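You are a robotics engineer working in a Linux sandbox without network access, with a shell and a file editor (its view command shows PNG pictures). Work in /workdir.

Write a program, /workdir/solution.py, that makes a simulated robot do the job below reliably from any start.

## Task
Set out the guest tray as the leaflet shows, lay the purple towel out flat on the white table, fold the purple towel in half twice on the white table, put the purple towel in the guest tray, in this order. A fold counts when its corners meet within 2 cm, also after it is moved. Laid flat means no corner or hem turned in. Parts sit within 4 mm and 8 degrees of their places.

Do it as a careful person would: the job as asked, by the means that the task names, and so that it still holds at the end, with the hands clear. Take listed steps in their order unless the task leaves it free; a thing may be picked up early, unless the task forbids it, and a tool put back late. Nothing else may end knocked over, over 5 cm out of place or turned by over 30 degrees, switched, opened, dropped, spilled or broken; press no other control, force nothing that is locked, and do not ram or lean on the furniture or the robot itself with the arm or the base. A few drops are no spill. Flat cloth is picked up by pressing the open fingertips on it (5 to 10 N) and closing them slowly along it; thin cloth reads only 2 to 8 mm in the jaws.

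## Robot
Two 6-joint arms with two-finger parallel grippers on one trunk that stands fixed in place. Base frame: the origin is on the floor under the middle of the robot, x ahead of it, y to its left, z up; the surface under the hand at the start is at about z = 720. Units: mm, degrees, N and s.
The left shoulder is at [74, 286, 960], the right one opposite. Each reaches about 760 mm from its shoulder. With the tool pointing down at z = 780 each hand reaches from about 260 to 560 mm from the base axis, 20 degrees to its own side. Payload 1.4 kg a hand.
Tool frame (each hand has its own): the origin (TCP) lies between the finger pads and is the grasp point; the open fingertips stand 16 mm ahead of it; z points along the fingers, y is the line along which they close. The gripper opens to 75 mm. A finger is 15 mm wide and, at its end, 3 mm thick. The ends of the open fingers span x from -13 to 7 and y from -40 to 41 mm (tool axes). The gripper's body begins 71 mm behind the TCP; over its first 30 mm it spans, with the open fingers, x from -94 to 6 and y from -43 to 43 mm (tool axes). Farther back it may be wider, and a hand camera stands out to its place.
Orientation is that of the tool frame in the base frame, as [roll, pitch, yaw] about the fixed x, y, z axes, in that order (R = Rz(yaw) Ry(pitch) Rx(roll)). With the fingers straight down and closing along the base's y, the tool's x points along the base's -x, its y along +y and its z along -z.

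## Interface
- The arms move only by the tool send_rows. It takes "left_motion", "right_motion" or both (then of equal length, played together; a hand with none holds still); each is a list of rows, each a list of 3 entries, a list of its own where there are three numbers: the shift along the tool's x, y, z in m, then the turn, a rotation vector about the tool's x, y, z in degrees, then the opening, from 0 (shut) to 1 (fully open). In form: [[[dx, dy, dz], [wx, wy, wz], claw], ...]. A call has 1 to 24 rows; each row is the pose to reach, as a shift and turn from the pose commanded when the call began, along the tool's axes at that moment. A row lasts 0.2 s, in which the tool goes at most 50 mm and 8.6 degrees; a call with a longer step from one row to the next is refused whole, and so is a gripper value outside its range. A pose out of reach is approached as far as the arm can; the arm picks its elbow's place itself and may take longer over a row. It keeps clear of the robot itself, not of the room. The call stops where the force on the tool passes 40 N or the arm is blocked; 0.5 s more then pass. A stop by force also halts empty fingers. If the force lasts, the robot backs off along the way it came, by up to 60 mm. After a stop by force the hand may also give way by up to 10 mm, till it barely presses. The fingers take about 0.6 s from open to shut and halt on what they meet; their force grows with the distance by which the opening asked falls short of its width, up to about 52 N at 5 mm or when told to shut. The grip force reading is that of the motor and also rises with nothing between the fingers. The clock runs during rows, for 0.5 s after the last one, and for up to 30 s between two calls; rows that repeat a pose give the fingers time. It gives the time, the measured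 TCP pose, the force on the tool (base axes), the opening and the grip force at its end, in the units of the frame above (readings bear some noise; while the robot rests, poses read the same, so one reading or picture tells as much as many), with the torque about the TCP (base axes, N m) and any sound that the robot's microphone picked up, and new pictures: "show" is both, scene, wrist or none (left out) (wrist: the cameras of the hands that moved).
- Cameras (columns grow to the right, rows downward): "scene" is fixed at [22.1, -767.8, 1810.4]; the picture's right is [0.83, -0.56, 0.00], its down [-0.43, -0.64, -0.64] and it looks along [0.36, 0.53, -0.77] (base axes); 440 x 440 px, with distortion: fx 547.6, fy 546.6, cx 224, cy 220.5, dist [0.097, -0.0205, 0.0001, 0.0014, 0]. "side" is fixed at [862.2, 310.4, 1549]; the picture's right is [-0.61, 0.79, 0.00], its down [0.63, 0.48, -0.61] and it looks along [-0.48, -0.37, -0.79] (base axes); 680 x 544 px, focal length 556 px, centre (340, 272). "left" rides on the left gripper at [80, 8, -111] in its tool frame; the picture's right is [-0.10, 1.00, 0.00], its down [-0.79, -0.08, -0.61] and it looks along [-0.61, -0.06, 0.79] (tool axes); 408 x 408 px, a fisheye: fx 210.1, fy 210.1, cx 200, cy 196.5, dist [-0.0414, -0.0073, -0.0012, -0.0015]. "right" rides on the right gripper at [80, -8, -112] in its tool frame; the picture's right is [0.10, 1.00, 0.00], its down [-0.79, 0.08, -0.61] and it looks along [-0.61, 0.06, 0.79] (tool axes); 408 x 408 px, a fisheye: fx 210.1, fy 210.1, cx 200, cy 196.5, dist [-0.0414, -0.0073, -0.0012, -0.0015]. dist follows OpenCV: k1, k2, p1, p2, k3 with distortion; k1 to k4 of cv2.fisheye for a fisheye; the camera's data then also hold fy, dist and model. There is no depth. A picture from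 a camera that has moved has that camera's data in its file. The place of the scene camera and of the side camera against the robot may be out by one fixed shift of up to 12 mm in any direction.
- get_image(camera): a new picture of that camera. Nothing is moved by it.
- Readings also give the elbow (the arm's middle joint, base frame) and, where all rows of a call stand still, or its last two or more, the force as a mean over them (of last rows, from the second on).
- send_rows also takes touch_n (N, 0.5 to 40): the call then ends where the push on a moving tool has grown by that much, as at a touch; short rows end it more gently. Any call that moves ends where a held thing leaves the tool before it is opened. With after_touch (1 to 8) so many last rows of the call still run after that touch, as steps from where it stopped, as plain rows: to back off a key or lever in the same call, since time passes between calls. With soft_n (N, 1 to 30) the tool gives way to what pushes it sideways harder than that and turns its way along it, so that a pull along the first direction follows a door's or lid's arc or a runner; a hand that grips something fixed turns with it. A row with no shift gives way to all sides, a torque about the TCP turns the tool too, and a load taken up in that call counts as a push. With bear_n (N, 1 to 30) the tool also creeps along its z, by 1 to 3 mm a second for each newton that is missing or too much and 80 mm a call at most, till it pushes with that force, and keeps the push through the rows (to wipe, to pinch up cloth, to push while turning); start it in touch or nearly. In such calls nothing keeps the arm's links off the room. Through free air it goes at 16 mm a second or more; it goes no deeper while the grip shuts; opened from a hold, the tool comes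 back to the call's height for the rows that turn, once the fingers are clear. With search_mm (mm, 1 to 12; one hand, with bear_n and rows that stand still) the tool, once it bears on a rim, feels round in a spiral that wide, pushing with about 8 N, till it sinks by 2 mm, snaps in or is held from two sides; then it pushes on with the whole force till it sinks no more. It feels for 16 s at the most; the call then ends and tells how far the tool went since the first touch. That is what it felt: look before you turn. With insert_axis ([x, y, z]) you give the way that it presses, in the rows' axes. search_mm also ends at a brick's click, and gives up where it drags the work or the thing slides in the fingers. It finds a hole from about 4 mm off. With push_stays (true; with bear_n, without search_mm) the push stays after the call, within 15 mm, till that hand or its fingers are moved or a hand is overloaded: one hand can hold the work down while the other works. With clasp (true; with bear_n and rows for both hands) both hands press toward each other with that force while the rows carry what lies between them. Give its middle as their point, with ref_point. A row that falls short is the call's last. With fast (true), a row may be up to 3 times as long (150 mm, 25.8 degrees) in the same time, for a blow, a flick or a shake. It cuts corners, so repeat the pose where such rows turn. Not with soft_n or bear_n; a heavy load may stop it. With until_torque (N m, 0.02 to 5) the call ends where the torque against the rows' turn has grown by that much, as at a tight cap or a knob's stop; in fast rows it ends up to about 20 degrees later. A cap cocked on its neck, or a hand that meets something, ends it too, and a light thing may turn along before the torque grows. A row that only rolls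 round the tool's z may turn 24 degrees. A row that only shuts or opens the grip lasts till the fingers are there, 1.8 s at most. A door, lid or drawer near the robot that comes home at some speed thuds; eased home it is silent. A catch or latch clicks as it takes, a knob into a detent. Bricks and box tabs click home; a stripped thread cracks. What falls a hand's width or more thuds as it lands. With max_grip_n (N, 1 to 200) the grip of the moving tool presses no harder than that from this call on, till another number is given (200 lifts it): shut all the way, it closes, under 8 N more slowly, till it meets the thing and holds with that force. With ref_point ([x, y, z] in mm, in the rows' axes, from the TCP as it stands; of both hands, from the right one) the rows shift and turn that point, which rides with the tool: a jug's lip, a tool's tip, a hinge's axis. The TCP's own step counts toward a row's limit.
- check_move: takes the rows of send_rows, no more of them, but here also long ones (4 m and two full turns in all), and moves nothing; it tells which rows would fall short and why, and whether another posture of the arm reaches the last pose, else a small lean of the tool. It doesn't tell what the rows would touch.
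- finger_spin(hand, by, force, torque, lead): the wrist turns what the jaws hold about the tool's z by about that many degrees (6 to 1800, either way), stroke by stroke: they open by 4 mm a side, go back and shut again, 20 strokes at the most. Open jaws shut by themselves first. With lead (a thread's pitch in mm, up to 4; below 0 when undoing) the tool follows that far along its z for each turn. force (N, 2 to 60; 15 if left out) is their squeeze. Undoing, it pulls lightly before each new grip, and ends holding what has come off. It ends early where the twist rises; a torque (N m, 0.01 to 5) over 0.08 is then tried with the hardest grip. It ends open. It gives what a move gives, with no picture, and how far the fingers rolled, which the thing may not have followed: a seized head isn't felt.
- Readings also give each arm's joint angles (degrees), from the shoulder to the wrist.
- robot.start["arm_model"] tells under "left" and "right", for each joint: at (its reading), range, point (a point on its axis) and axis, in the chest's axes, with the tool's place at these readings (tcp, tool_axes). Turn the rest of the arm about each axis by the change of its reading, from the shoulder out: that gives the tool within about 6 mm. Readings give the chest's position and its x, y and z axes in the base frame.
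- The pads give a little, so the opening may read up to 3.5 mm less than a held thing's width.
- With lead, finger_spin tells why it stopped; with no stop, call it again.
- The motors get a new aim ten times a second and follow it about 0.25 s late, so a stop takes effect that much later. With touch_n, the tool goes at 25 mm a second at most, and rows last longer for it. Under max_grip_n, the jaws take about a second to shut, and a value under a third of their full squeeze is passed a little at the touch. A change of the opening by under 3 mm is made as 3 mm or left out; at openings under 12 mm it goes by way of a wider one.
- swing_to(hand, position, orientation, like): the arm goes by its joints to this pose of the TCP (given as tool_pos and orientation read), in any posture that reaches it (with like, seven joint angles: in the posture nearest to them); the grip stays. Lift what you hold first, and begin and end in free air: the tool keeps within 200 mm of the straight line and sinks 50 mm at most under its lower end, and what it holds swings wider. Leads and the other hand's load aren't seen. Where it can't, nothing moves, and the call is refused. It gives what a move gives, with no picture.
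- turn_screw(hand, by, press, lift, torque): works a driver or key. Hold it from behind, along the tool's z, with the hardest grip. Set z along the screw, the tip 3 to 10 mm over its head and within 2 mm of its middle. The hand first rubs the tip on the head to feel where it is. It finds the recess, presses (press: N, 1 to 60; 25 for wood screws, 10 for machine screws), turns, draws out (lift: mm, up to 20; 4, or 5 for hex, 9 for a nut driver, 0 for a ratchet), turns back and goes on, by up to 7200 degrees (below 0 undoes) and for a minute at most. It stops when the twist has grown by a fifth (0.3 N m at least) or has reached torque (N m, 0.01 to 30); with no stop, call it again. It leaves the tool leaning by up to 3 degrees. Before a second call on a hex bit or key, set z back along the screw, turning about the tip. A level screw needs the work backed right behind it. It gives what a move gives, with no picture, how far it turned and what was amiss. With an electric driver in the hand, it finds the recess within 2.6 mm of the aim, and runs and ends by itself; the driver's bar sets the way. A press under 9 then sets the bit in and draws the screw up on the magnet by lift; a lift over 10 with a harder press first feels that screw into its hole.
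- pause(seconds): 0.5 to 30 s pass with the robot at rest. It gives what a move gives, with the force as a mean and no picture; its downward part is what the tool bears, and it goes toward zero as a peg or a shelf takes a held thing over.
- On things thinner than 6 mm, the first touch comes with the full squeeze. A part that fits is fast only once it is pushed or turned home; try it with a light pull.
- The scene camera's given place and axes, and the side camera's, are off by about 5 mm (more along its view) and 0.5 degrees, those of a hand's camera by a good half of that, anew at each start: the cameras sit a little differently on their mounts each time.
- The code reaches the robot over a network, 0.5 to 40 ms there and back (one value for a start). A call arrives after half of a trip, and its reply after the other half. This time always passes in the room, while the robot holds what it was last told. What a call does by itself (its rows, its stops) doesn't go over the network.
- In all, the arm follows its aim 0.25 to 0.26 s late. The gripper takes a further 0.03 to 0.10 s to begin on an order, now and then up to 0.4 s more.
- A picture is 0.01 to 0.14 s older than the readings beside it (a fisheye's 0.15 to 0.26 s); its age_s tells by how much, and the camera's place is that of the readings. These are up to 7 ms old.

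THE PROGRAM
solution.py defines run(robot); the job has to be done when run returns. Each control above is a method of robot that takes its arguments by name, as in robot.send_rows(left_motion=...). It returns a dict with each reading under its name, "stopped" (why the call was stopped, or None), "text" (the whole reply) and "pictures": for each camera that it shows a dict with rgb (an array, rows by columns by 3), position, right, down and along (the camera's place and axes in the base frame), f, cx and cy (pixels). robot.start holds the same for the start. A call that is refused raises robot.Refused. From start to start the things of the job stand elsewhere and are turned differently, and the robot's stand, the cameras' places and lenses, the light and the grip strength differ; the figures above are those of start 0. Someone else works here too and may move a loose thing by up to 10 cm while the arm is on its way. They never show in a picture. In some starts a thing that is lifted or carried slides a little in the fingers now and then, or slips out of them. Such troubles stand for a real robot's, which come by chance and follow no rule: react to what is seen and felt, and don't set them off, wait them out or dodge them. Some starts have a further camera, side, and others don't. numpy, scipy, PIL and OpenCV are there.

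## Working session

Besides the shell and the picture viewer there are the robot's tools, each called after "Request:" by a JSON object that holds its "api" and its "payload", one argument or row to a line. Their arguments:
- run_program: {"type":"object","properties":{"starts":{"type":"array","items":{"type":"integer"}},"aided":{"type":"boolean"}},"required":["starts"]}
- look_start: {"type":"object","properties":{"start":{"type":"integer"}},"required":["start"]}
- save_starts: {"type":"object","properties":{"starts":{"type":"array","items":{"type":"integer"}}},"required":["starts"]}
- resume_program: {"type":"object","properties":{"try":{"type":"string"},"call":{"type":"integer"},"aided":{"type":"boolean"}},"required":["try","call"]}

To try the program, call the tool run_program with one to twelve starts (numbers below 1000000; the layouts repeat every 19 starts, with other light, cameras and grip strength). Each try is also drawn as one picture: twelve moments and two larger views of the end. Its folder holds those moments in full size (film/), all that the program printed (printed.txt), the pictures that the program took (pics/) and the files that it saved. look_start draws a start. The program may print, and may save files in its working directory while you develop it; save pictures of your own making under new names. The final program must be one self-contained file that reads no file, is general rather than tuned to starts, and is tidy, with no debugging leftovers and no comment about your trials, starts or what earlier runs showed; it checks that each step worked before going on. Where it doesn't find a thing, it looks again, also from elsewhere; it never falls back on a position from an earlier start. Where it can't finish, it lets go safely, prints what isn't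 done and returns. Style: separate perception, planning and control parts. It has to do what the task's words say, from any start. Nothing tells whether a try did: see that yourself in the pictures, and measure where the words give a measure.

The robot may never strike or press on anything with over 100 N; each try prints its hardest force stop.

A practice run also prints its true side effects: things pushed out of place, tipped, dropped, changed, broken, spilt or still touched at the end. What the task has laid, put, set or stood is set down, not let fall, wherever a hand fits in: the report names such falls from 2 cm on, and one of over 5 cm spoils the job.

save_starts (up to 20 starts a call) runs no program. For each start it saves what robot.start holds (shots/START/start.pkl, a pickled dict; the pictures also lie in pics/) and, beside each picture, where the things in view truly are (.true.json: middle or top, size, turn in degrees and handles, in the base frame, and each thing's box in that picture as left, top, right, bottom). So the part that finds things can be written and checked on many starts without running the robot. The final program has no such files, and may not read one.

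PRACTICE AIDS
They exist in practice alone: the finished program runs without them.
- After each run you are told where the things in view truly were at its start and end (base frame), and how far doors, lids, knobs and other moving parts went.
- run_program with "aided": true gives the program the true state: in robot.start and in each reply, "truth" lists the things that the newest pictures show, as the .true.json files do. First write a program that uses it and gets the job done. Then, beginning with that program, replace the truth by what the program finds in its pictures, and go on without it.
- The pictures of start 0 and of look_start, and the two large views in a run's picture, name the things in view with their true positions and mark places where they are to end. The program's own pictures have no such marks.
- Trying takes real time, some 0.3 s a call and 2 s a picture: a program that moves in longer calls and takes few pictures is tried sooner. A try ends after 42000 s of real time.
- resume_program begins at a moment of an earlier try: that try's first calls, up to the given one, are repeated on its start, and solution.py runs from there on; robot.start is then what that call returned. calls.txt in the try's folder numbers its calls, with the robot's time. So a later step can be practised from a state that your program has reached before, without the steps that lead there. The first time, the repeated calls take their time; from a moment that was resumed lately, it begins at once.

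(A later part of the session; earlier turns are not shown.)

```bash
cd /workdir; cat src/l_parts.py
```

```text
# =============================================================================
# The job: setting out the tray
# =============================================================================

GRIP_FORCE, FULL_GRIP = 20.0, 200.0
FEATHER_PRESS = 0.5
SLIDE_MARGIN = 25.0
MOST_TROUBLES = 14
MOST_MOVES = 26
# Hand poses from which to look: x and y from the board's middle, z and yaw.
OVER_BOARD = ((10, -180, 955, 0), (0, -170, 945, -80), (20, -40, 945, 0), (90, -150, 940, -20), (0, -290, 955, -30),
              (10, 120, 945, 30), (-40, -60, 930, -70))
OVER_SEATS = ((20, -20, 935, 0), (20, -50, 925, -70), (70, -10, 925, 20)) + OVER_BOARD
# Shifts from the seen middle of a seat with which a part is tried in it.
SEAT_TRIES = [vec(0, 0, 0)] * 2 + [at_height(direction(137.5 * k) * (0.8 + 0.15 * k), 0) for k in range(9)]


class TrayWork:
    """The right hand sets the parts on their seats in the leaflet's order.

    `placed` are the parts that were seen to sit there, `load` is the one in the fingers, and `held` its pose there.
    `failed` are the hand's poses in grasps that did not work, `doubted` the parts that had to be set again,
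    `handled` the last part that the hand went for, and `sights` what it has seen since it last let go of one.
    """

    def __init__(self, body, scene):
        self.scene, self.arm = scene, body.right
        self.parts, self.placed, self.failed, self.doubted = leaflet_parts(), [], [], []
        self.load = self.held = self.handled = None
        self.sights = []

    @property
    def loose(self):
        return [part for part in self.parts if part not in self.placed]

    def set_out(self):
        moves = 0
        for _ in range(MOST_TROUBLES):
            try:
                self.survey(OVER_BOARD if self.loose else OVER_SEATS)
                if not self.loose:
                    break
                while self.loose and moves < MOST_MOVES:
                    moves += 1
                    self.move_part(self.loose[0])
            except Trouble as trouble:
                print(f"Trying again: {trouble}.")
                trace("TROUBLE", trouble)  #dev
                self.let_go()
        self.arm.jaws(0, max_grip_n=FULL_GRIP)
        if self.loose:
            raise Trouble("these aren't in their places: " + ", ".join(part.name for part in self.loose))

    # Looking

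    def sight(self):
        sight = PartSight(self.scene.look(self.arm), self.scene, self.parts)
        for part in self.placed:
            part.pose = self.seat_of(part)
        self.sights = self.sights[-2:] + [sight]
        return sight

    def seat_of(self, part):
        return self.scene.tray @ Pose(part.seat)

    def on_seat(self, part, pose, aside, rise):
        """Whether a part at this pose is no more than so far beside its seat and above it."""
        off, middle = self.seat_of(part).inverse() @ pose, UP * part.shape.height / 2
        shift = off.outward(middle) - middle
        trace("  seat", part.name, shift * 10, round(tilt_of(off), 1), round(wrap(off.yaw, 180)))  #dev
        return norm(shift[:2]) < aside and shift[2] < rise and (part.shape.round or abs(wrap(off.yaw, 180)) < 1.5 * aside)

    def survey(self, viewpoints):
        """Finds the parts anew, from as many viewpoints as that takes. What bears a placed part is in its place too."""
        bases = [part.base for part in self.placed]
        missing = sorted((part for part in self.parts if part not in bases), key=lambda part: part.hue is None)
        self.sights = []
        for count, (x, y, z, yaw) in enumerate(viewpoints):
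            self.travel(in_reach(self.arm.model, self.scene.board.outward((x, y, z)), yaw), opening=0)
            self.sight()
            for part in list(missing) if count else ():
                pose = locate(part, self.sights, 30.0 if part in self.placed else 12.0, part is self.handled and part in self.loose)
                if pose is not None:
                    missing.remove(part)
                    part.pose = pose
                    if part in self.placed and not self.on_seat(part, pose, 9.0, 9.0):
                        self.placed.remove(part)
            if not missing or (count > 2 and all(part in self.placed for part in missing)):
                return
        raise Trouble("these aren't found: " + ", ".join(part.name for part in missing))

    def watch(self, wanted):
        """Keeps up with the loose parts; tells how far the wanted one is from where it was thought to be."""
        sight, before = self.sight(), wanted.pose
        for part in self.loose:
            level = sight.on_level(part.pose)
            seen = fit_part([sight] if level else self.sights, part, part.pose, sight.freedom(part.pose), (8, 5, 3, 2, 2))
            if level and not seen.sure and seen.in_sight > 60:
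                trace("  lost", part.name, seen.agreeing, seen.in_sight)  #dev
                seen = next((found for found in sight.standing(part) if found.sure and sight.vacant(part, found.pose)), seen)
            if seen.sure:
                part.pose = seen.pose
            elif part is wanted and level:
                raise Trouble(f"the {part.name} isn't where it was")
        trace("  watch", wanted.name, (wanted.pose.p - before.p) * 10, part=wanted)  #dev
        return norm(before.step_to(wanted.pose) * vec(1, 1, 1, 0.5, 0.5, 0.5))

    def see_load(self):
        """Sees how the fingers have their load; gives how far the arm's model has it from where the picture does."""
        seen = self.sight()
        found = seen.in_fingers(self.load, self.held)
        if found.sure:
            self.held = seen.view.hand.inverse() @ found.pose
        self.load.pose = seen.view.hand @ self.held
        bias = (self.arm.pose @ self.held).p - self.load.pose.p
        trace("  load", found.agreeing, found.in_sight, self.held.p * 10, "bias", bias * 10, part=self.load)  #dev
        return bias

    # Moving

    def heed(self, ended, goal):
        """Makes sure that a move has got to its goal, or as good as there."""
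        if ended and "left the tool" in ended and self.load:
            name, self.load = self.load.name, None
            raise Trouble(f"the {name} has slipped out of the fingers")
        if ended and not ("out of reach" in ended and norm(self.arm.pose.p - goal.p) < 10):
            raise Trouble(f"a move of the right hand ended early ({ended})")

    def go(self, *waypoints, **options):
        self.heed(self.arm.move(*waypoints, **options), waypoints[-1])

    def ease_to(self, goal, **options):
        self.heed(self.arm.ease_to(goal, **options), goal)

    def way_to(self, goal, opening=0.0):
        """Poses that lead there over all that is in the way."""
        points = hand_points(max(self.arm.width, opening))
        if self.load:
            points = np.vstack([points, self.held.outward(part_points(self.load.shape))])
        around = Surroundings(self.scene, [part for part in self.parts if part is not self.load])
        return around.way_over(self.arm.model, points, self.arm.pose, goal, SLIDE_MARGIN)

    def travel(self, goal, opening=None):
        self.go(*self.way_to(goal, opening or 0.0), opening=opening, stride=30, dwell=2)

    def reaches(self, hand):
        return self.arm.can_reach(*self.way_to(hand.shifted(UP * 60)), hand.shifted(vec(-5, 0, -3)))

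    # Handling a part

    def around(self, part):
        return Surroundings(self.scene, others_of(part, self.parts), part.pose.outward(part_points(part.shape)))

    def plan(self, part, aside=False):
        """The grasp that takes the part to its seat, or else to a free spot where it can be taken better."""
        around, doubtful = self.around(part), []
        spots = around.free_spots(part) + around.lying_spots(part, self.arm.model.base)
        for target in spots if aside else [self.seat_of(part)] + spots:
            for grasp in plan_grasps(part, target, self.arm.model, around, crosswise=target in spots)[:20]:
                hand = part.pose @ grasp.grip
                untried = all(norm(hand.step_to(other)) > 12 for other in self.failed)
                if untried and self.reaches(hand) and (tilt_of(part.pose) < 12 or self.reaches(grasp.target @ grasp.grip)):
                    trace("plan", part.name, "hand", round(swing_of(self.arm.model, hand)), round(lean_of(hand)), grasp.opening, "to", target.p, round(tilt_of(target)), len(doubtful))  #dev
                    return grasp
                doubtful.append(grasp)
        trace("plan doubtful", part.name, len(doubtful))  #dev
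        return doubtful[len(self.failed) % min(len(doubtful), 3)] if doubtful else None

    def make_room(self, part):
        """Sets aside the nearest thing that keeps the fingers from this part."""
        points = part.pose.outward(part_points(part.shape))
        bases = [other.base for other in self.placed]
        gaps = {other: other.shape.distance(other.pose.inward(points)).min() - other.shape.height / 4
                for other in others_of(part, self.parts) if other not in bases}
        for other in sorted(gaps, key=gaps.get):
            if gaps[other] < 40 and self.plan(other, aside=True):
                self.placed = [placed for placed in self.placed if placed is not other]
                return self.move_part(other, aside=True)
        raise Trouble(f"the fingers have no room at the {part.name}")

    def move_part(self, part, aside=False):
        self.handled = part
        if part.shape is DISH and not aside and self.on_seat(part, part.pose, 9.0, 9.0):
            self.ease_in(part)
            return self.check_seat(part)
        grasp = self.approach(part, aside)
        if grasp is None:
            return self.make_room(part)
        self.take(part, grasp)
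        self.failed.pop()
        self.go(self.arm.pose.shifted(UP * 25), stride=10)
        if norm(grasp.target.p - self.seat_of(part).p) > 5:
            self.set_aside(grasp.target)
        else:
            self.insert(part, grasp.target)
            self.check_seat(part)

    def approach(self, part, aside):
        """Brings the open fingers just over the part, wherever it is by then; None if they have no room there."""
        for _ in range(4):
            grasp = self.plan(part, aside)
            if grasp is None:
                return None
            self.failed.append(part.pose @ grasp.grip)
            top = part.pose.outward(part_points(part.shape))[:, 2].max()
            self.travel(at_level(part.pose @ grasp.grip, max(top + 45, 835)), opening=grasp.opening)
            if self.watch(part) < 8:
                self.go(at_level(part.pose @ grasp.grip, top + FINGERTIP + 8), stride=20, dwell=2)
                if self.watch(part) < 6:
                    return grasp
            self.failed.pop()
        raise Trouble(f"the {part.name} doesn't stay in one place")

    def take(self, part, grasp):
        arm, goal = self.arm, part.pose @ grasp.grip
        arm.settle(at_level(goal, arm.pose.p[2]), tries=2)
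        if arm.move(goal, touch_n=7.0) and arm.pose.p[2] > goal.p[2] + 4:
            raise Trouble(f"the fingers met something at the {part.name}")
        arm.settle(goal, tries=2)
        arm.jaws(0, max_grip_n=GRIP_FORCE)
        if not -3.5 < arm.width - grasp.width < 2.5:
            raise Trouble(f"the {part.name} isn't in the fingers")
        self.load, self.held = part, Pose(-goal.inward(arm.pose.p) * vec(1, 0, 1)) @ grasp.grip.inverse()
        trace("shut", arm.width, goal.inward(arm.pose.p) * 10, part=part)  #dev

    def over(self, target, height):
        """The hand's pose that has the load so high over the target, turned about its axis as it is now."""
        spin = (target.inverse() @ self.load.pose).yaw
        spin = spin if self.load.shape.round else 180.0 * round(spin / 180)
        return (target @ on_floor((0, 0), spin) @ self.held.inverse()).shifted(UP * height)

    def bring(self, target, height):
        """Takes the load to so high over the target, turned about its axis as suits the hand best."""
        poses = [pose for _, pose in spins(self.load, target, self.held, self.arm.model, self.around(self.load))]
        choices = [pose @ self.held.inverse() for pose in poses or [target]]
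        self.travel(next((hand for hand in choices if self.reaches(hand)), choices[0]).shifted(UP * height))
        self.see_load()

    def sink(self, target, height, **options):
        """Lowers the load toward this height over the target, with no more than a light push; gives the height reached."""
        goal = self.over(target, height)
        ended = self.arm.move(goal, dwell=2, press=FEATHER_PRESS, touch_n=14.0, **options)
        if ended and "as much as was asked" not in ended:
            self.heed(ended, goal)
        reached = (self.arm.pose @ self.held).p - target.p
        trace("down", reached[2], reached[:2] * 10, self.arm.force)  #dev
        return reached[2]

    def set_aside(self, spot):
        self.bring(spot, SLIDE_MARGIN)
        self.sink(spot, -6.0, stride=5)
        self.release()

    def insert(self, part, target):
        """Lowers the part into its seat. Where it stays on the rim, it is lifted and tried again."""
        rim = part.depth
        self.bring(target, rim + SLIDE_MARGIN)
        self.ease_to(self.over(self.seat_of(part), max(rim + 5, 15)), tries=1)
        for shift in SEAT_TRIES:
            seat = self.seat_of(part).shifted(shift + self.see_load())
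            self.ease_to(self.over(seat, rim + 3))
            if part.shape is DISH:
                return self.set_dish(seat)
            if self.sink(seat, rim - 8, stride=4) < max(rim - 4, rim / 2):
                self.sink(self.centre_on(seat) if part.shape is SOAP else seat, -3.0, stride=5)
                return self.release()
            self.go(self.over(seat, max(rim + 6, 15)), dwell=2, press=0)
        raise Trouble(f"the {part.name} doesn't go into its place")

    def centre_on(self, seat):
        """Nothing guides the soap in its dish, so the hand takes out its own drift; gives the aim that does so."""
        aim = seat
        for _ in range(2):
            drift = ((self.arm.pose @ self.held).p - seat.p) * vec(1, 1, 0)
            if norm(drift) > 1.0:
                aim = aim.shifted(-drift)
                self.sink(aim, 3.5, rows=2)
        return aim

    def set_dish(self, seat):
        """The dish gives way in the fingers, so the hand can't feel a rim under it. It is let go and then eased in."""
        arm, dish = self.arm, self.load
        self.sink(seat, 1.0, stride=4)
        self.go(at_level(arm.stand, arm.pose.p[2] + 0.7), rows=2, dwell=1, press=0)
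        self.release()
        self.ease_in(dish)

    def ease_in(self, dish):
        """Two fingertips inside the dish push it to all four sides: where it is still on its frame, it drops in."""
        seat = self.seat_of(dish)
        over, inside, *strokes = easing_strokes(self.arm.model, seat)
        self.travel(over, opening=EASING_OPENING)
        self.scene.look(self.arm)
        self.go(inside, stride=8, dwell=1)
        self.arm.settle(inside, tries=1)
        for stroke in strokes:
            self.go(stroke, stride=4, dwell=1)
        self.go(inside.shifted(UP * 50), stride=12, dwell=2)
        dish.pose = seat

    def release(self):
        arm, part = self.arm, self.load
        part.pose, self.load, self.sights = arm.pose @ self.held, None, []
        arm.jaws(min(arm.width + 14.5, FULL_OPENING))
        trace("open", arm.width, part=part)  #dev
        self.go(arm.stand.shifted(UP * 48), stride=12, dwell=2, press=0)

    def check_seat(self, part):
        """A shallow seat, or a doubt, takes a second look from another side."""
        sights, leeway = [self.sight()], max(self.doubted.count(part) - 1, 0)

        def sits():
            level = part.shape is not DISH or tilt_of(seen.pose) < 3.0 + leeway
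            return self.on_seat(part, seen.pose, 4.0 + leeway, part.depth / 2 - 1.0 + leeway) and level

        seen = fit_part(sights, part, part.pose, RESTING, (8, 5, 3, 2, 2))
        if part.depth < 8 or not (seen.sure and sits()):
            yaw = 5.0 if abs(swing_of(self.arm.model, self.arm.pose)) > 40 else -80.0
            self.travel(in_reach(self.arm.model, (max(part.pose.p[0], 300), part.pose.p[1], 880), yaw))
            seen = fit_part(sights + [self.sight()], part, part.pose, RESTING, (8, 5, 3, 2, 2))
        trace("check", seen.agreeing, seen.in_sight, part=part)  #dev
        if seen.sure and not sits():
            part.pose = seen.pose
            self.doubted.append(part)
            raise Trouble(f"the {part.name} doesn't sit in its place")
        self.placed.append(part)

    def let_go(self):
        """Sets down what is still in the fingers, on the board if it can, and takes the hand up."""
        arm = self.arm
        if self.load and arm.width > self.load.shape.grip_width / 2:
            try:
                self.set_aside(self.over(self.around(self.load).free_spots(self.load)[0], 0.0) @ self.held)
            except Trouble:
                if self.load:
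                    arm.move(at_level(arm.pose, TABLE), touch_n=5.0)
        self.load = None
        arm.jaws(min(arm.width + 12, FULL_OPENING))
        arm.move(at_level(arm.pose, max(arm.pose.p[2], 860)), stride=15, press=0)
```

```bash
cd /workdir; cat src/j_control.py; cat src/k_scene.py; cat src/z_run.py
```

```text
# =============================================================================
# Control: moving the true hands through the world
# =============================================================================

MOST_ROWS = 24
JOINT_STEP = vec(7.5, 7.5, 7.5, 7.5, 7.5, 10.0)


class Trouble(Exception):
    """A step did not work."""


def in_steps(starts, waypoints, stride, swing, least=1):
    """Poses for one row each, taking several hands together in straight lines through their waypoints."""
    rows = []
    for goals in waypoints:
        steps = [start.step_to(goal) for start, goal in zip(starts, goals)]
        count = max(least, *[math.ceil(max(norm(step[:3]) / stride, norm(step[3:]) / swing)) for step in steps])
        rows += [[start.blend(goal, (k + 1) / count) for start, goal in zip(starts, goals)] for k in range(count)]
        starts = goals
    return rows


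@dataclass
class Aim:
    """What an arm is told: the pose as its motors read it, the opening, and how hard the fingertips press down.

    `wish` is the true pose that this is meant to bring about, `slack` the side of its friction that each joint
    is on, and `spare` what else its aim needs to be ahead of it.
    """

    pose: Pose
    opening: float
    press: float = 0.0
    wish: Pose = None
    slack: np.ndarray = 0.0
    spare: np.ndarray = 0.0
    rows: int = 1


class Body:
    """The robot's controls, with its latest readings."""

    def __init__(self, robot):
        self.robot = robot
        self.left, self.right = Arm(self, "left"), Arm(self, "right")
        self.take(robot.start)

    def take(self, readings):
        self.readings = readings
        for arm in (self.left, self.right):
            arm.joints = arm.model.joints_of(readings, arm.side)
            arm.width = float(readings[arm.side + "_gripper_width"])
            arm.force = np.array(readings[arm.side + "_force"], float)

    def send(self, aims, **options):
        """Sends {arm: [aim for each row]}; gives why the call ended early, or None."""
        motions = {arm.side + "_motion": arm.rows_for(own) for arm, own in aims.items()}
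        self.take(self.robot.send_rows(**motions, **options))
        ended = self.readings["stopped"] or next((key for key in self.readings if "out of reach" in key), None)
        for arm, own in aims.items():
            arm.aim = own[-1]
            if ended:
                arm.aim = Aim(read_pose(self.readings, arm.side), own[-1].opening)
        return ended

    def move(self, goals, stride=35.0, swing=7.0, rows=1, dwell=0, opening=None, press=None, **options):
        """Takes {arm: [waypoints]} together in straight lines, in at least so many rows, while the opening and
        the press change evenly to the given ones. Gives why that ended early, or None."""
        arms = list(goals)
        count = max(len(own) for own in goals.values())
        waypoints = [[own[min(k, len(own) - 1)] for own in goals.values()] for k in range(count)]
        starts = [arm.stand for arm in arms]
        path = in_steps(starts, waypoints, stride, swing)
        if len(path) < rows:
            path = [[start.blend(goal, (k + 1) / rows) for start, goal in zip(starts, waypoints[-1])] for k in range(rows)]
        ramp = np.r_[np.arange(1, len(path) + 1) / len(path), np.ones(dwell)]
        path += [path[-1]] * dwell
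        wishes = {}
        for k, arm in enumerate(arms):
            openings = arm.aim.opening + (0 if opening is None else opening - arm.aim.opening) * ramp
            presses = arm.aim.press + (0 if press is None else press - arm.aim.press) * ramp
            wishes[arm] = list(zip([poses[k] for poses in path], openings, presses))
        done, ended = 0, None
        while done < len(path) and not ended:
            aims = {arm: [arm.aim] for arm in arms}
            for together in zip(*[arm.aims_for(wishes[arm][done:done + MOST_ROWS]) for arm in arms]):
                parts = in_steps([own[-1].pose for own in aims.values()], [[aim.pose for aim in together]], 48.0, 8.4,
                                 min(max(aim.rows for aim in together), 8))
                if len(aims[arms[0]]) + len(parts) > MOST_ROWS + 1:
                    break
                for k, (own, aim) in enumerate(zip(aims.values(), together)):
                    own += [replace(aim, pose=poses[k]) for poses in parts]
                done += 1
            ended = self.send({arm: own[1:] for arm, own in aims.items()}, **options)
        return ended

    def settle(self, goals, tolerance=1.0, tries=3, **options):
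        """Takes out what the soft joints leave of the way to {arm: pose}."""
        for _ in range(tries):
            off = {arm: [goal] for arm, goal in goals.items() if norm((arm.pose.p - goal.p) * vec(1, 1, 0.5)) > tolerance}
            if off:
                self.move(off, dwell=1, **options)

    def shift(self, arms, shift, **options):
        return self.move({arm: [arm.stand.shifted(shift)] for arm in arms}, **options)

    def jaws(self, arms, opening, **options):
        """Takes the fingers there with the hands at rest."""
        return self.send({arm: [replace(arm.aim, opening=opening)] for arm in arms}, **options)

    def pause(self, seconds):
        self.take(self.robot.pause(seconds=seconds))


class Arm:
    """One arm, spoken to in poses of its true hand in the world."""

    def __init__(self, body, side):
        start = body.robot.start
        self.body, self.side = body, side
        self.model = ArmModel(start, side)
        self.given_mount = read_pose(start, side).inverse() @ camera_pose(start["pictures"][side])
        self.mount = self.given_mount
        self.mount_errors, self.whites = [], []
        self.joints = self.width = self.force = None
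        self.aim = Aim(read_pose(start, side), FULL_OPENING)

    @property
    def pose(self):
        return self.model.true_chain(self.joints)[0]

    @property
    def tip(self):
        return self.pose.outward(UP * FINGERTIP)

    @property
    def stand(self):
        """Where the next move starts. Pressed fingertips stick, so their place tells little about the aim."""
        return self.aim.wish if self.aim.press else self.pose

    def aims_for(self, wishes):
        """Aims that take the true hand from where it is through these (pose, opening, press).

        Each joint keeps the lead that its aim has over it in free air. The lead is changed by what
        friction takes where the joint turns back, and by what the joint gives under the press.
        """
        model, joints, slack, spare = self.model, self.joints, self.aim.slack, self.aim.spare
        if self.aim.press:
            joints = self._joints_for(self.aim.wish, joints)
        else:
            told = model.solve(self.aim.pose, joints, model.chain)
            spare = 0.0 if told is None else told - joints - model.lead(joints, slack, 0.0)
        aims = []
        for pose, opening, press in wishes:
            before, joints = joints, self._joints_for(pose, joints)
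            slack = np.clip(slack + (joints - before) / 0.15, -1, 1)
            told = model.chain(joints + spare + model.lead(joints, slack, press))[0]
            rows = int(np.max(np.abs(joints - before) / JOINT_STEP) + 0.9) or 1
            aims.append(Aim(told, opening, press, pose, slack, spare, rows))
        return aims

    def _joints_for(self, pose, near):
        """Where the arm is too short for the pose, the hand leans outward till it gets there."""
        outward = direction(heading(pose.p - self.model.base))
        for lean in range(0, 50, 2):
            joints = self.model.solve(Pose(pose.p, turn(vec(outward[1], -outward[0], 0) * lean) @ pose.R), near)
            if joints is not None and self.model.to_stops(joints)[2:4].min() > 1.0:
                return joints
        raise Trouble(f"the {self.side} hand can't reach {np.round(pose.p)}")

    def move(self, *waypoints, **options):
        return self.body.move({self: waypoints}, **options)

    def shift(self, shift, **options):
        return self.move(self.stand.shifted(shift), **options)

    def settle(self, goal, **options):
        self.body.settle({self: goal}, **options)

    def jaws(self, opening, **options):
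        return self.body.jaws([self], opening, **options)

    def ease_to(self, goal, tries=4):
        """Comes to a pose finely: each joint arrives the way that it will go on turning when the hand sinks."""
        for _ in range(tries):
            joints = self._joints_for(goal, self.joints)
            higher = self._joints_for(goal.shifted(UP * 3), joints)
            run_up = self.model.true_chain(higher + np.where(higher - joints > 0.01, 0.4, -0.4))[0]
            ended = self.move(run_up, run_up, goal, stride=12, dwell=2)
            trace("  ease", goal.step_to(self.pose) * 10)  #dev
            if norm(self.pose.p - goal.p) > 10:
                ended = ended or "something is in its way"
            if ended or norm((self.pose.p - goal.p)[:2]) < 0.6:
                break
        return ended

    def can_reach(self, *waypoints):
        """Whether the robot would let the hand go through these poses to the last one."""
        aims = self.aims_for([(pose, self.aim.opening, 0.0) for pose in waypoints[-MOST_ROWS:]])
        reply = self.body.robot.check_move(**{self.side + "_motion": self.rows_for(aims)})
        "short" in reply["text"] and trace("  reach", reply["text"][26:150])  #dev
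        return not any("would fall short" in key for key in reply)

    def rows_for(self, aims):
        steps = [self.aim.pose.inverse() @ aim.pose for aim in aims]
        return [[(step.p / 1000).tolist(), turn_vector(step.R).tolist(), float(np.clip(aim.opening / FULL_OPENING, 0, 1))]
                for step, aim in zip(steps, aims)]

    def learn_touch(self, z):
        """The fingertips stand on something of this height."""
        before = self.pose
        self.model.learn_height(self.joints, vec(-6 * np.sign(before.R[2, 0]), 0, FINGERTIP), z)
        self.aim.wish = self.pose @ before.inverse() @ self.stand

    def picture(self):
        picture = self.body.robot.get_image(camera=self.side)["pictures"][self.side]
        return View(picture, self.pose @ self.mount, self.mount, self.width, self.whites)

    def learn_mount(self, view):
        errors = measure_mount(view, self.given_mount)
        if errors is not None:
            self.mount_errors.append(errors)
            self.mount = view.mount = self.given_mount.nudged(np.median(self.mount_errors, axis=0))


# =============================================================================
# The job: finding the tray, and teaching each arm where it truly is
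# =============================================================================

# Places from the tray's middle, heights, yaws and leans; the last two of each hand are spares.
TEACHING_STATIONS = {
    "left": ((-20, 150, 890, -70, 10), (70, 130, 860, -20, 15), (20, 110, 900, 50, 0), (0, 170, 930, -40, 15), (0, 150, 900, 10, 0)),
    "right": ((0, -120, 930, 0, 10), (0, -60, 880, -60, 0), (20, 0, 880, 30, 20), (-30, 130, 880, 80, 25), (0, 0, 940, 0, 0), (0, -80, 900, 45, 10)),
}


class Scene:
    """Where the tray and its board are. Every picture that shows the tray refines the model of its arm."""

    def __init__(self, body):
        self.body = body
        self.tray = self.board = None
        self.bay_taken = False

    def look(self, arm):
        view = arm.picture()
        fit = fit_tray(view, self.tray, vec(3, 3, 3, 0.6, 0.6, 0.6), (5, 3, 2, 2))
        if fit.share < 0.4 and fit.agreeing < 150 and self._find_moved_tray(view):
            return view
        if fit.agreeing > 45 and fit.share > 0.4:
            view.camera = view.camera.nudged(fit.values)
            arm.model.learn(arm.joints, arm.mount, view.camera, fit.information)
        return view

    def _find_moved_tray(self, view):
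        rough = search_tray(view, self.tray.yaw + np.arange(-30.0, 31.0, 5.0))
        if rough is None:
            return False
        fit = fit_tray(view, rough, vec(15, 15, 1, 0.2, 0.2, 4), (10, 7, 5, 3, 2, 2))
        if fit.agreeing < 150 or fit.share < 0.6:
            return False
        tray = view.camera @ view.camera.nudged(fit.values).inverse() @ rough
        self.tray = on_floor(tray.outward(UP * TRAY_TOP), tray.yaw)
        return True

    def sight_tray(self, arm):
        """Teaches an arm that may still be far off; tells whether its picture showed the tray."""
        view = arm.picture()
        arm.learn_mount(view)
        tray = self.tray or search_tray(view)
        if tray is None:
            return False
        for start in (view.camera, match_tray_area(view, tray)):
            view.camera = start
            for reaches in ((12, 9, 7, 5, 3, 2), (4, 3, 2, 2)):
                fit = fit_tray(view, tray, vec(60, 60, 60, 10, 10, 10), reaches)
                view.camera = view.camera.nudged(fit.values)
            if fit.agreeing > 130 and fit.share > 0.55:
                if self.tray is None:
                    self.tray, self.board = tray, tray @ on_floor(BOARD_MIDDLE)
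                arm.model.learn(arm.joints, arm.mount, view.camera, fit.information)
                return True
        return False

    def find_tray(self):
        left, right = self.body.left, self.body.right
        if self.sight_tray(left) or self.sight_tray(right):
            return
        for y in (-200.0, -350.0, -80.0):
            right.move(Pose((380, y, 980), hand_axes()), dwell=2)
            if self.sight_tray(right):
                return
        raise Trouble("the tray isn't found")

    def teach(self, arm):
        """Shows the tray to the hand's camera in several postures."""
        stations, seen = TEACHING_STATIONS[arm.side], 0
        for x, y, z, yaw, lean in stations:
            pose = in_reach(arm.model, self.tray.p + vec(x, y, z), yaw, lean)
            if arm.model.room(pose) > 2:
                arm.move(pose, dwell=2)
                seen += self.sight_tray(arm)
            if seen == len(stations) - 2:
                break
        if seen < 2:
            raise Trouble(f"the {arm.side} hand's camera doesn't show the tray clearly")

    def get_ready(self):
        left = self.body.left
        self.find_tray()
        self.teach(left)
        left.move(in_reach(left.model, (330, max(self.tray.p[1] + 450, 250), 930), 0.0, 10.0))
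        self.teach(self.body.right)
        self.centre_on_robot()

    def centre_on_robot(self):
        """The tray was first placed by an arm that hadn't been taught; it is where both shoulders come out right."""
        models = [self.body.left.model, self.body.right.model]
        for _ in range(12):
            shift = -np.mean([model.errors[9:12] for model in models], axis=0) * vec(1, 1, 0)
            self.tray, self.board = self.tray.shifted(shift), self.board.shifted(shift)
            for model in models:
                model.shift_sightings(shift)


# =============================================================================
# The job as a whole
# =============================================================================


def run(robot):
    body = Body(robot)
    scene = Scene(body)
    tray, towel = TrayWork(body, scene), TowelWork(body, scene)
    steps = [("finding the tray", scene.get_ready, None),
             ("setting out the tray", tray.set_out, tray.let_go),
             ("laying the towel flat", towel.lay_flat, towel.let_go),
             ("folding the towel twice", towel.fold_twice, towel.let_go),
             ("putting the towel in the tray", towel.put_in_tray, towel.let_go),
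             ("checking the tray", tray.set_out, tray.let_go)]
    for done, (name, step, let_go) in enumerate(steps):
        try:
            step()
        except (Trouble, robot.Refused) as trouble:
            print(f"Stopped at {name}: {trouble}. Not done: {', '.join(name for name, _, _ in steps[done:])}.")
            trace("STOPPED", name, trouble)  #dev
            with contextlib.suppress(Trouble, robot.Refused):
                if let_go:
                    let_go()
            return
    print("The tray is set out, and the towel lies folded in it.")
```

```bash
cd /workdir; cat src/m_towel.py
```

```text
# =============================================================================
# The job: the towel
# =============================================================================

PULL_PRESS = 5.0
TOUCH_PRESS = 2.0
PRESSED_LAYER = 3.0


class TowelWork:
    """The left hand looks at the towel and draws it over the table; both hands fold and carry it.

    `towel` is its outline as it was last seen.
    """

    def __init__(self, body, scene):
        self.body, self.scene = body, scene
        self.left, self.right = body.left, body.right
        self.towel = None

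    def place(self):
        return Workplace(self.scene.board)

    # The steps

    def lay_flat(self):
        trace("variant", self.place.board_side)  #dev
        self.park_right()
        for _ in range(8):
            self.survey(1)
            pulls = flattening_pulls(self.towel, self.place)
            if not pulls:
                return
            self.draw(next((pull for pull in pulls if pull.room(self.left.model) > 3), pulls[-1]), 1)
        raise Trouble("the towel doesn't lie flat")

    def fold_twice(self):
        self.stage("FLAT")  #dev
        self.fold(FirstFold, TOWEL_LENGTH / 2, TOWEL_WIDTH)
        self.stage("FOLD1")  #dev
        self.turn(next_turn, 2)
        self.stage("TURNED")  #dev
        self.fold(SecondFold, TOWEL_WIDTH / 2, TOWEL_LENGTH / 2)

    def put_in_tray(self):
        self.stage("FOLD2")  #dev
        self.turn(next_stack_turn, 4)
        self.stage("STACKED")  #dev
        carry = self.take_edge(lambda: Carry(self.towel, self.place, self.bay, self.left, self.right))
        self.note("held")  #dev
        self.go(carry.way_over(), stride=22, swing=6, dwell=2)
        self.note("over")  #dev
        self.go(carry.way_down(), stride=14, swing=5, dwell=1)
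        self.note("down")  #dev
        self.press(carry.at_rest(), PULL_PRESS)
        self.spread(carry.at_rest(carry.follow), carry.opening)
        self.rise(carry.arms, 110)
        self.scene.bay_taken = True
        self.part_hands()
        self.stage("END")  #dev
        self.check_bay()

    def let_go(self):
        """Lowers what the fingers still have, opens them, and takes the hands up."""
        arms = [self.left, self.right]
        holding = [arm for arm in arms if arm.aim.opening == 0 and arm.width > 1.5]
        if holding:
            self.body.shift(holding, UP * (TRAY_TOP - min(arm.tip[2] for arm in holding)), touch_n=8.0)
            self.body.jaws(holding, 50)
        for arm in arms:
            arm.move(Pose(np.maximum(arm.pose.p, (300, -np.inf, 880)), arm.pose.R), stride=20, press=0)

    # Looking

    @property
    def bay(self):
        return self.scene.tray @ Pose(at_height(BAY, TRAY_FLOOR))

    def survey(self, layers):
        """The left hand looks at the towel from above; once more from higher up if need be."""
        arm, views = self.left, []
        for z, sideways in ((930, 0), (990, 50), (990, -50)):
            for x in sorted(self.place.viewpoints[layers], key=lambda x: abs(x - arm.pose.p[0])):
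                y = self.place.middle + (30 if layers < 2 else 0) + sideways
                self.go({arm: [in_reach(arm.model, (x, y, z), 0.0)]}, opening=0, dwell=2)
                views.append(self.scene.look(arm))
            self.towel = find_towel(ClothSight(*views), TABLE + layers * LAYER, *self.place.bounds)
            if self.towel is not None:
                trace("survey", self.towel.corners.astype(int).tolist(), self.towel.lengths, self.towel.widths, truth=True)  #dev
                return
        raise Trouble("the towel isn't found")

    def find_corners(self, edge, ends):
        """Each hand looks closely at the corner that it is to pinch; tells whether any was seen."""
        seen = False
        for end in ends:
            corner = ClothSight(end.arm.picture()).corner(end.corner, -edge.inward(end), edge.side(end), edge.top, 22.0, edge.hems)
            trace("corner", end.corner, corner, truth=True)  #dev
            if corner is not None:
                end.corner, seen = corner, True
        return seen

    def find_hems(self, carry):
        """The hand that is to pinch the hems looks how far the outermost one lies; tells whether it was seen."""
        end = carry.hem_end
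        middle = end.corner - carry.side(end) * end.inset
        beyond = ClothSight(end.arm.picture()).hems_beyond(middle, carry.way, carry.top)
        trace("hems", end.corner, beyond and round(beyond, 1), truth=True)  #dev
        end.corner = end.corner + carry.way * (beyond or 0.0)
        return beyond is not None

    def look_closely(self, edge, ends):
        if isinstance(edge, Carry):
            return edge.hem_end not in ends or self.find_hems(edge)
        return self.find_corners(edge, ends)

    def find_goals(self, fold, reach):
        """Each hand looks at the corner that its own is to meet; gives what they saw."""
        sights = {}
        for end in fold.ends:
            sights[end] = ClothSight(end.arm.picture())
            corner = sights[end].corner(end.goal, fold.way, fold.side(end), fold.top, reach, fold.hems)
            trace("goal", end.goal, corner, truth=end is fold.ends[-1])  #dev
            if corner is not None:
                end.goal = corner
        fold.square_to_goals()
        return sights

    def check_bay(self):
        arm, bay = self.right, self.bay
        self.go({arm: [in_reach(arm.model, bay.outward((30, -20, 190)), 20.0)]}, opening=0, dwell=2)
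        towel = find_towel(ClothSight(self.scene.look(arm)), TRAY_FLOOR + 4 * LAYER, bay.p[:2] - 190, bay.p[:2] + 190)
        towel and trace("bay", towel.corners - bay.p[:2], towel.lengths, towel.widths)  #dev
        if towel is None or (np.abs(towel.corners - bay.p[:2]) > BAY_HALF + 15).any():
            raise Trouble("the towel isn't seen to lie in its bay")

    # Moving

    def go(self, goals, **options):
        ended = self.body.move(goals, **options)
        if ended and not ("out of reach" in ended and all(norm(arm.pose.p - own[-1].p) < 12 for arm, own in goals.items())):
            raise Trouble(f"a move ended early ({ended})")
        return ended

    def rise(self, arms, height, **options):
        self.go({arm: [arm.stand.shifted(UP * height)] for arm in arms}, **options)

    def park_right(self):
        arm = self.right
        back = arm.pose.p + at_height(unit((arm.model.base - arm.pose.p)[:2]) * 30, 0)
        up = in_reach(arm.model, at_height(back, max(back[2], 890)), swing_of(arm.model, arm.pose))
        self.go({arm: [up] + way_between(arm.model, up, in_reach(arm.model, (330, self.place.board_side - 190, 920), 50.0))})

    def part_hands(self):
        left, right = self.left, self.right
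        self.go({left: [in_reach(left.model, left.pose.p + vec(0, 140, 30), -90.0, 25.0)],
                 right: [in_reach(right.model, right.pose.p + vec(0, -50, 30), 90.0, 15.0)]})
        self.go({left: [in_reach(left.model, (330, self.place.board_side + 240, 930), 0.0)]})

    def press(self, poses, force):
        """Sets the fingertips down lightly at these poses, and then presses with about this force."""
        self.go({arm: [pose] for arm, pose in poses.items()}, rows=3, dwell=1, press=TOUCH_PRESS)
        trace("touched", *[(arm.tip, arm.force) for arm in poses])  #dev
        for _ in range(3):
            ended = self.go({arm: [at_level(pose, arm.pose.p[2] - 1)] for arm, pose in poses.items()}, rows=2, press=force)
            trace("pressed", *[(arm.tip, arm.force) for arm in poses])  #dev
            if ended or all(abs(arm.force[2] - force) < 2.5 or abs(arm.pose.p[2] - 1 - arm.stand.p[2]) < 1 for arm in poses):
                return

    # Drawing the towel over the table

    def draw(self, pull, layers):
        arm = self.left
        touch = pull.poses(arm.model, TABLE + 2 * layers)[0]
        self.go({arm: [touch.shifted(UP * 70), touch.shifted(UP * 14)]}, opening=FULL_OPENING)
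        self.press({arm: touch}, PULL_PRESS)
        z = TABLE + 2 * layers + arm.stand.p[2] - touch.p[2]
        ended = arm.move(*pull.poses(arm.model, z)[1:], stride=20, swing=4, dwell=1)
        trace("drawn", *[(s[0], round(s[1])) for s in (pull.stations[0], pull.stations[-1])], arm.tip, arm.force, "z", round(z))  #dev
        self.rise([arm], 12 if ended else 6, rows=2, press=0)
        self.rise([arm], 50)

    def turn(self, next_pull, layers):
        for leeway in (0, 0, 0, 0, 2, 4, 7, 10, 14):
            pull = next_pull(self.towel, self.place, leeway)
            if pull is None:
                return
            self.draw(pull, layers)
            self.survey(layers)
        raise Trouble("the towel doesn't come round")

    # Pinching

    def take_edge(self, plan):
        """Pinches the edge that plan() gives, wherever the towel is by then, and gives that edge."""
        edge = self.come_to(plan())
        if not self.look_closely(edge, edge.ends):
            self.rise(edge.arms, 60)
            self.park_right()
            self.survey(edge.layers)
            edge = self.come_to(plan())
            self.look_closely(edge, edge.ends)
        if isinstance(edge, FirstFold):
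            self.feel_table(edge)
        ends = edge.ends
        for _ in range(6):
            self.stand_on(edge, ends, edge.force)
            self.pinch(edge, ends)
            ends = [end for end in ends if end.arm.width < end.least]
            if not ends and isinstance(edge, Carry) and self.leaves_a_layer(edge):
                ends = [edge.hem_end]
            if not ends:
                return edge
            self.rise([end.arm for end in ends], -3, rows=2, press=PULL_PRESS)
            self.spread({end.arm: edge.pinch_pose(end) for end in ends}, edge.opening)
            self.look_closely(edge, ends)
            for end in ends:
                end.tilt = min(end.tilt + 3, 19.0)
        raise Trouble("the towel's edge isn't in the fingers")

    def come_to(self, edge):
        for end in reversed(edge.ends):
            self.go({end.arm: [edge.pinch_pose(end).shifted(UP * 80)]}, opening=edge.opening)
        self.go({end.arm: [edge.pinch_pose(end).shifted(UP * 30)] for end in edge.ends}, dwell=2)
        return edge

    def stand_on(self, edge, ends, force):
        poses = {end.arm: edge.pinch_pose(end) for end in ends}
        self.go({arm: [pose.shifted(UP * 12)] for arm, pose in poses.items()}, rows=2)
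        self.body.settle({arm: pose.shifted(UP * 12) for arm, pose in poses.items()}, tolerance=2.0, tries=1)
        self.press(poses, force)

    def feel_table(self, edge):
        """The cameras see the corners aslant, so they place them well only once the hands have felt how high they are."""
        self.stand_on(edge, edge.ends, edge.force)
        for arm in edge.arms:
            trace("touch", arm.side, round(arm.tip[2], 1), arm.force)  #dev
            if arm.force[2] > 4:
                arm.learn_touch(TABLE + PRESSED_LAYER)
        self.rise(edge.arms, 7, rows=2, press=0)
        self.go({end.arm: [edge.pinch_pose(end).shifted(UP * 30)] for end in edge.ends}, dwell=2)
        self.find_corners(edge, edge.ends)

    def leaves_a_layer(self, carry):
        """Lifts a little to see if one of the hems stays on the table; if so, the others are laid back on it."""
        self.go({arm: way[:1] for arm, way in carry.way_over().items()}, stride=15, swing=6, dwell=2)
        share = np.nanmean(np.r_[ClothSight(self.left.picture()).purple(carry.under_hems(), TABLE + LAYER), 0.0])
        trace("peeled", round(share * 100), carry.hem_end.arm.width, truth=True)  #dev
        if share < 0.35 and carry.hem_end.arm.width >= carry.hem_end.least:
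            return False
        self.go({end.arm: [end.pinched] for end in carry.ends}, stride=15, swing=6, dwell=1)
        return True

    def pinch(self, edge, ends):
        """Shuts the pressed fingertips slowly along the cloth."""
        goals = {end.arm: [edge.shut_pose(end)] for end in ends}
        for _ in range(3):
            rows = max(2, round(max(arm.aim.opening for arm in goals) / edge.pace))
            if not self.body.move(goals, rows=rows, dwell=1, opening=0, press=edge.force):
                break
            for arm in goals:
                arm.aim.opening = arm.width
        trace("pinched", *[(arm.tip, arm.force, arm.width) for arm in goals])  #dev
        self.body.shift(list(goals), UP * 4, rows=2, opening=0, press=0)
        for end in ends:
            end.pinched = end.arm.pose

    def spread(self, poses, opening):
        """Undoes a pinch: the fingers open while they press, back to where they stood, and rise."""
        self.go({arm: [at_level(pose, arm.stand.p[2])] for arm, pose in poses.items()}, rows=7, dwell=1, opening=opening)
        trace("spread", *[(arm.tip, arm.force) for arm in poses])  #dev
        self.rise(list(poses), 7, rows=2, press=0)
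        self.go({arm: [pose.shifted(UP * 32)] for arm, pose in poses.items()}, dwell=2)

    # Folding

    def fold(self, kind, length, width):
        """Makes a fold of this kind, after which the towel has to be about so long and wide."""
        fold = self.take_edge(lambda: kind(self.towel, self.left, self.right))
        self.go(fold.raised(self.towel.middle), stride=24, swing=6, dwell=2)
        self.find_goals(fold, 45.0)
        self.go({end.arm: fold.arc(end) for end in fold.ends}, stride=22, swing=6, dwell=2)
        sights = self.find_goals(fold, 26.0)
        if kind is FirstFold:
            self.line_up_stripes(fold, sights)
        lows = {end.arm: fold.pose(end, end.short, 15.5) for end in fold.ends}
        self.go({arm: [pose] for arm, pose in lows.items()}, rows=3, dwell=2)
        self.body.settle(lows, tolerance=2.0, tries=1)
        trace("low", *[(arm.pose.p - pose.p) for arm, pose in lows.items()])  #dev
        self.unroll(fold)
        self.park_right()
        self.survey(2 * fold.layers)
        if np.abs(np.r_[self.towel.lengths - length, self.towel.widths - width]).max() > 45:
            raise Trouble("the towel isn't folded in half")

    def line_up_stripes(self, fold, sights):
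        """Draws the hovering hem on till the stripes of its layer are nearly over those of the lower one."""
        for tries_left in (2, 1, 0):
            missing = {end: fold.shortfall(end, self.stripe_distance(fold, end, sights[end])) for end in fold.ends}
            trace("short", *[(round(missing[end], 1), round(fold.to_go(end))) for end in fold.ends])  #dev
            short = {end: fold.to_go(end) - np.clip(missing[end], -8, 20) for end in fold.ends}
            if max(missing.values()) < 8 or not tries_left:
                break
            self.go({end.arm: [fold.pose(end, short[end] + max(3.0, -missing[end]), fold.hover)] for end in fold.ends}, rows=2, dwell=1)
            sights = self.find_goals(fold, 14.0)
        for end in fold.ends:
            end.short += short[end]

    def stripe_distance(self, fold, end, sight):
        """From the goal to the upper layer's second stripe behind its hem; the fold's loop tells which one that is."""
        inside = end.goal - fold.side(end) * 45
        loop = sight.edge(inside - fold.way * fold.length / 2, -fold.way, 60.0, fold.top + 3, 30.0)
        expected = 2 * STRIPE_PITCH + (1.6 * (4 - loop.beyond(inside) - fold.length / 2) if loop else 15)
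        stripe = sight.stripe(inside - fold.way * expected, fold.way, 60.0, fold.top + 6, 24.0)
        return stripe and stripe.beyond(inside)

    def unroll(self, fold):
        """Opens the fingers with the trailing one at rest, then lets that one sweep the tuck open."""
        self.go({arm: [arm.pose.shifted(at_height(fold.way * 22, 4))] for arm in fold.arms}, rows=4, dwell=1, opening=44)
        self.go({arm: [arm.pose.shifted(at_height(fold.way * fold.sweep, up)) for up in (22, 110)] for arm in fold.arms}, stride=20)
    def note(self, tag):  #dev
        L, R = self.left, self.right; L.picture(); trace(tag, R.tip, R.width, L.tip, L.width, L.force, R.force, truth=True)  #dev
    def stage(self, tag):  #dev
        REC[0].towel(tag); tag in ('FLAT', 'FOLD1', 'TURNED', 'FOLD2', 'STACKED') and REC[0].state(self.body, self.scene)  #dev
```

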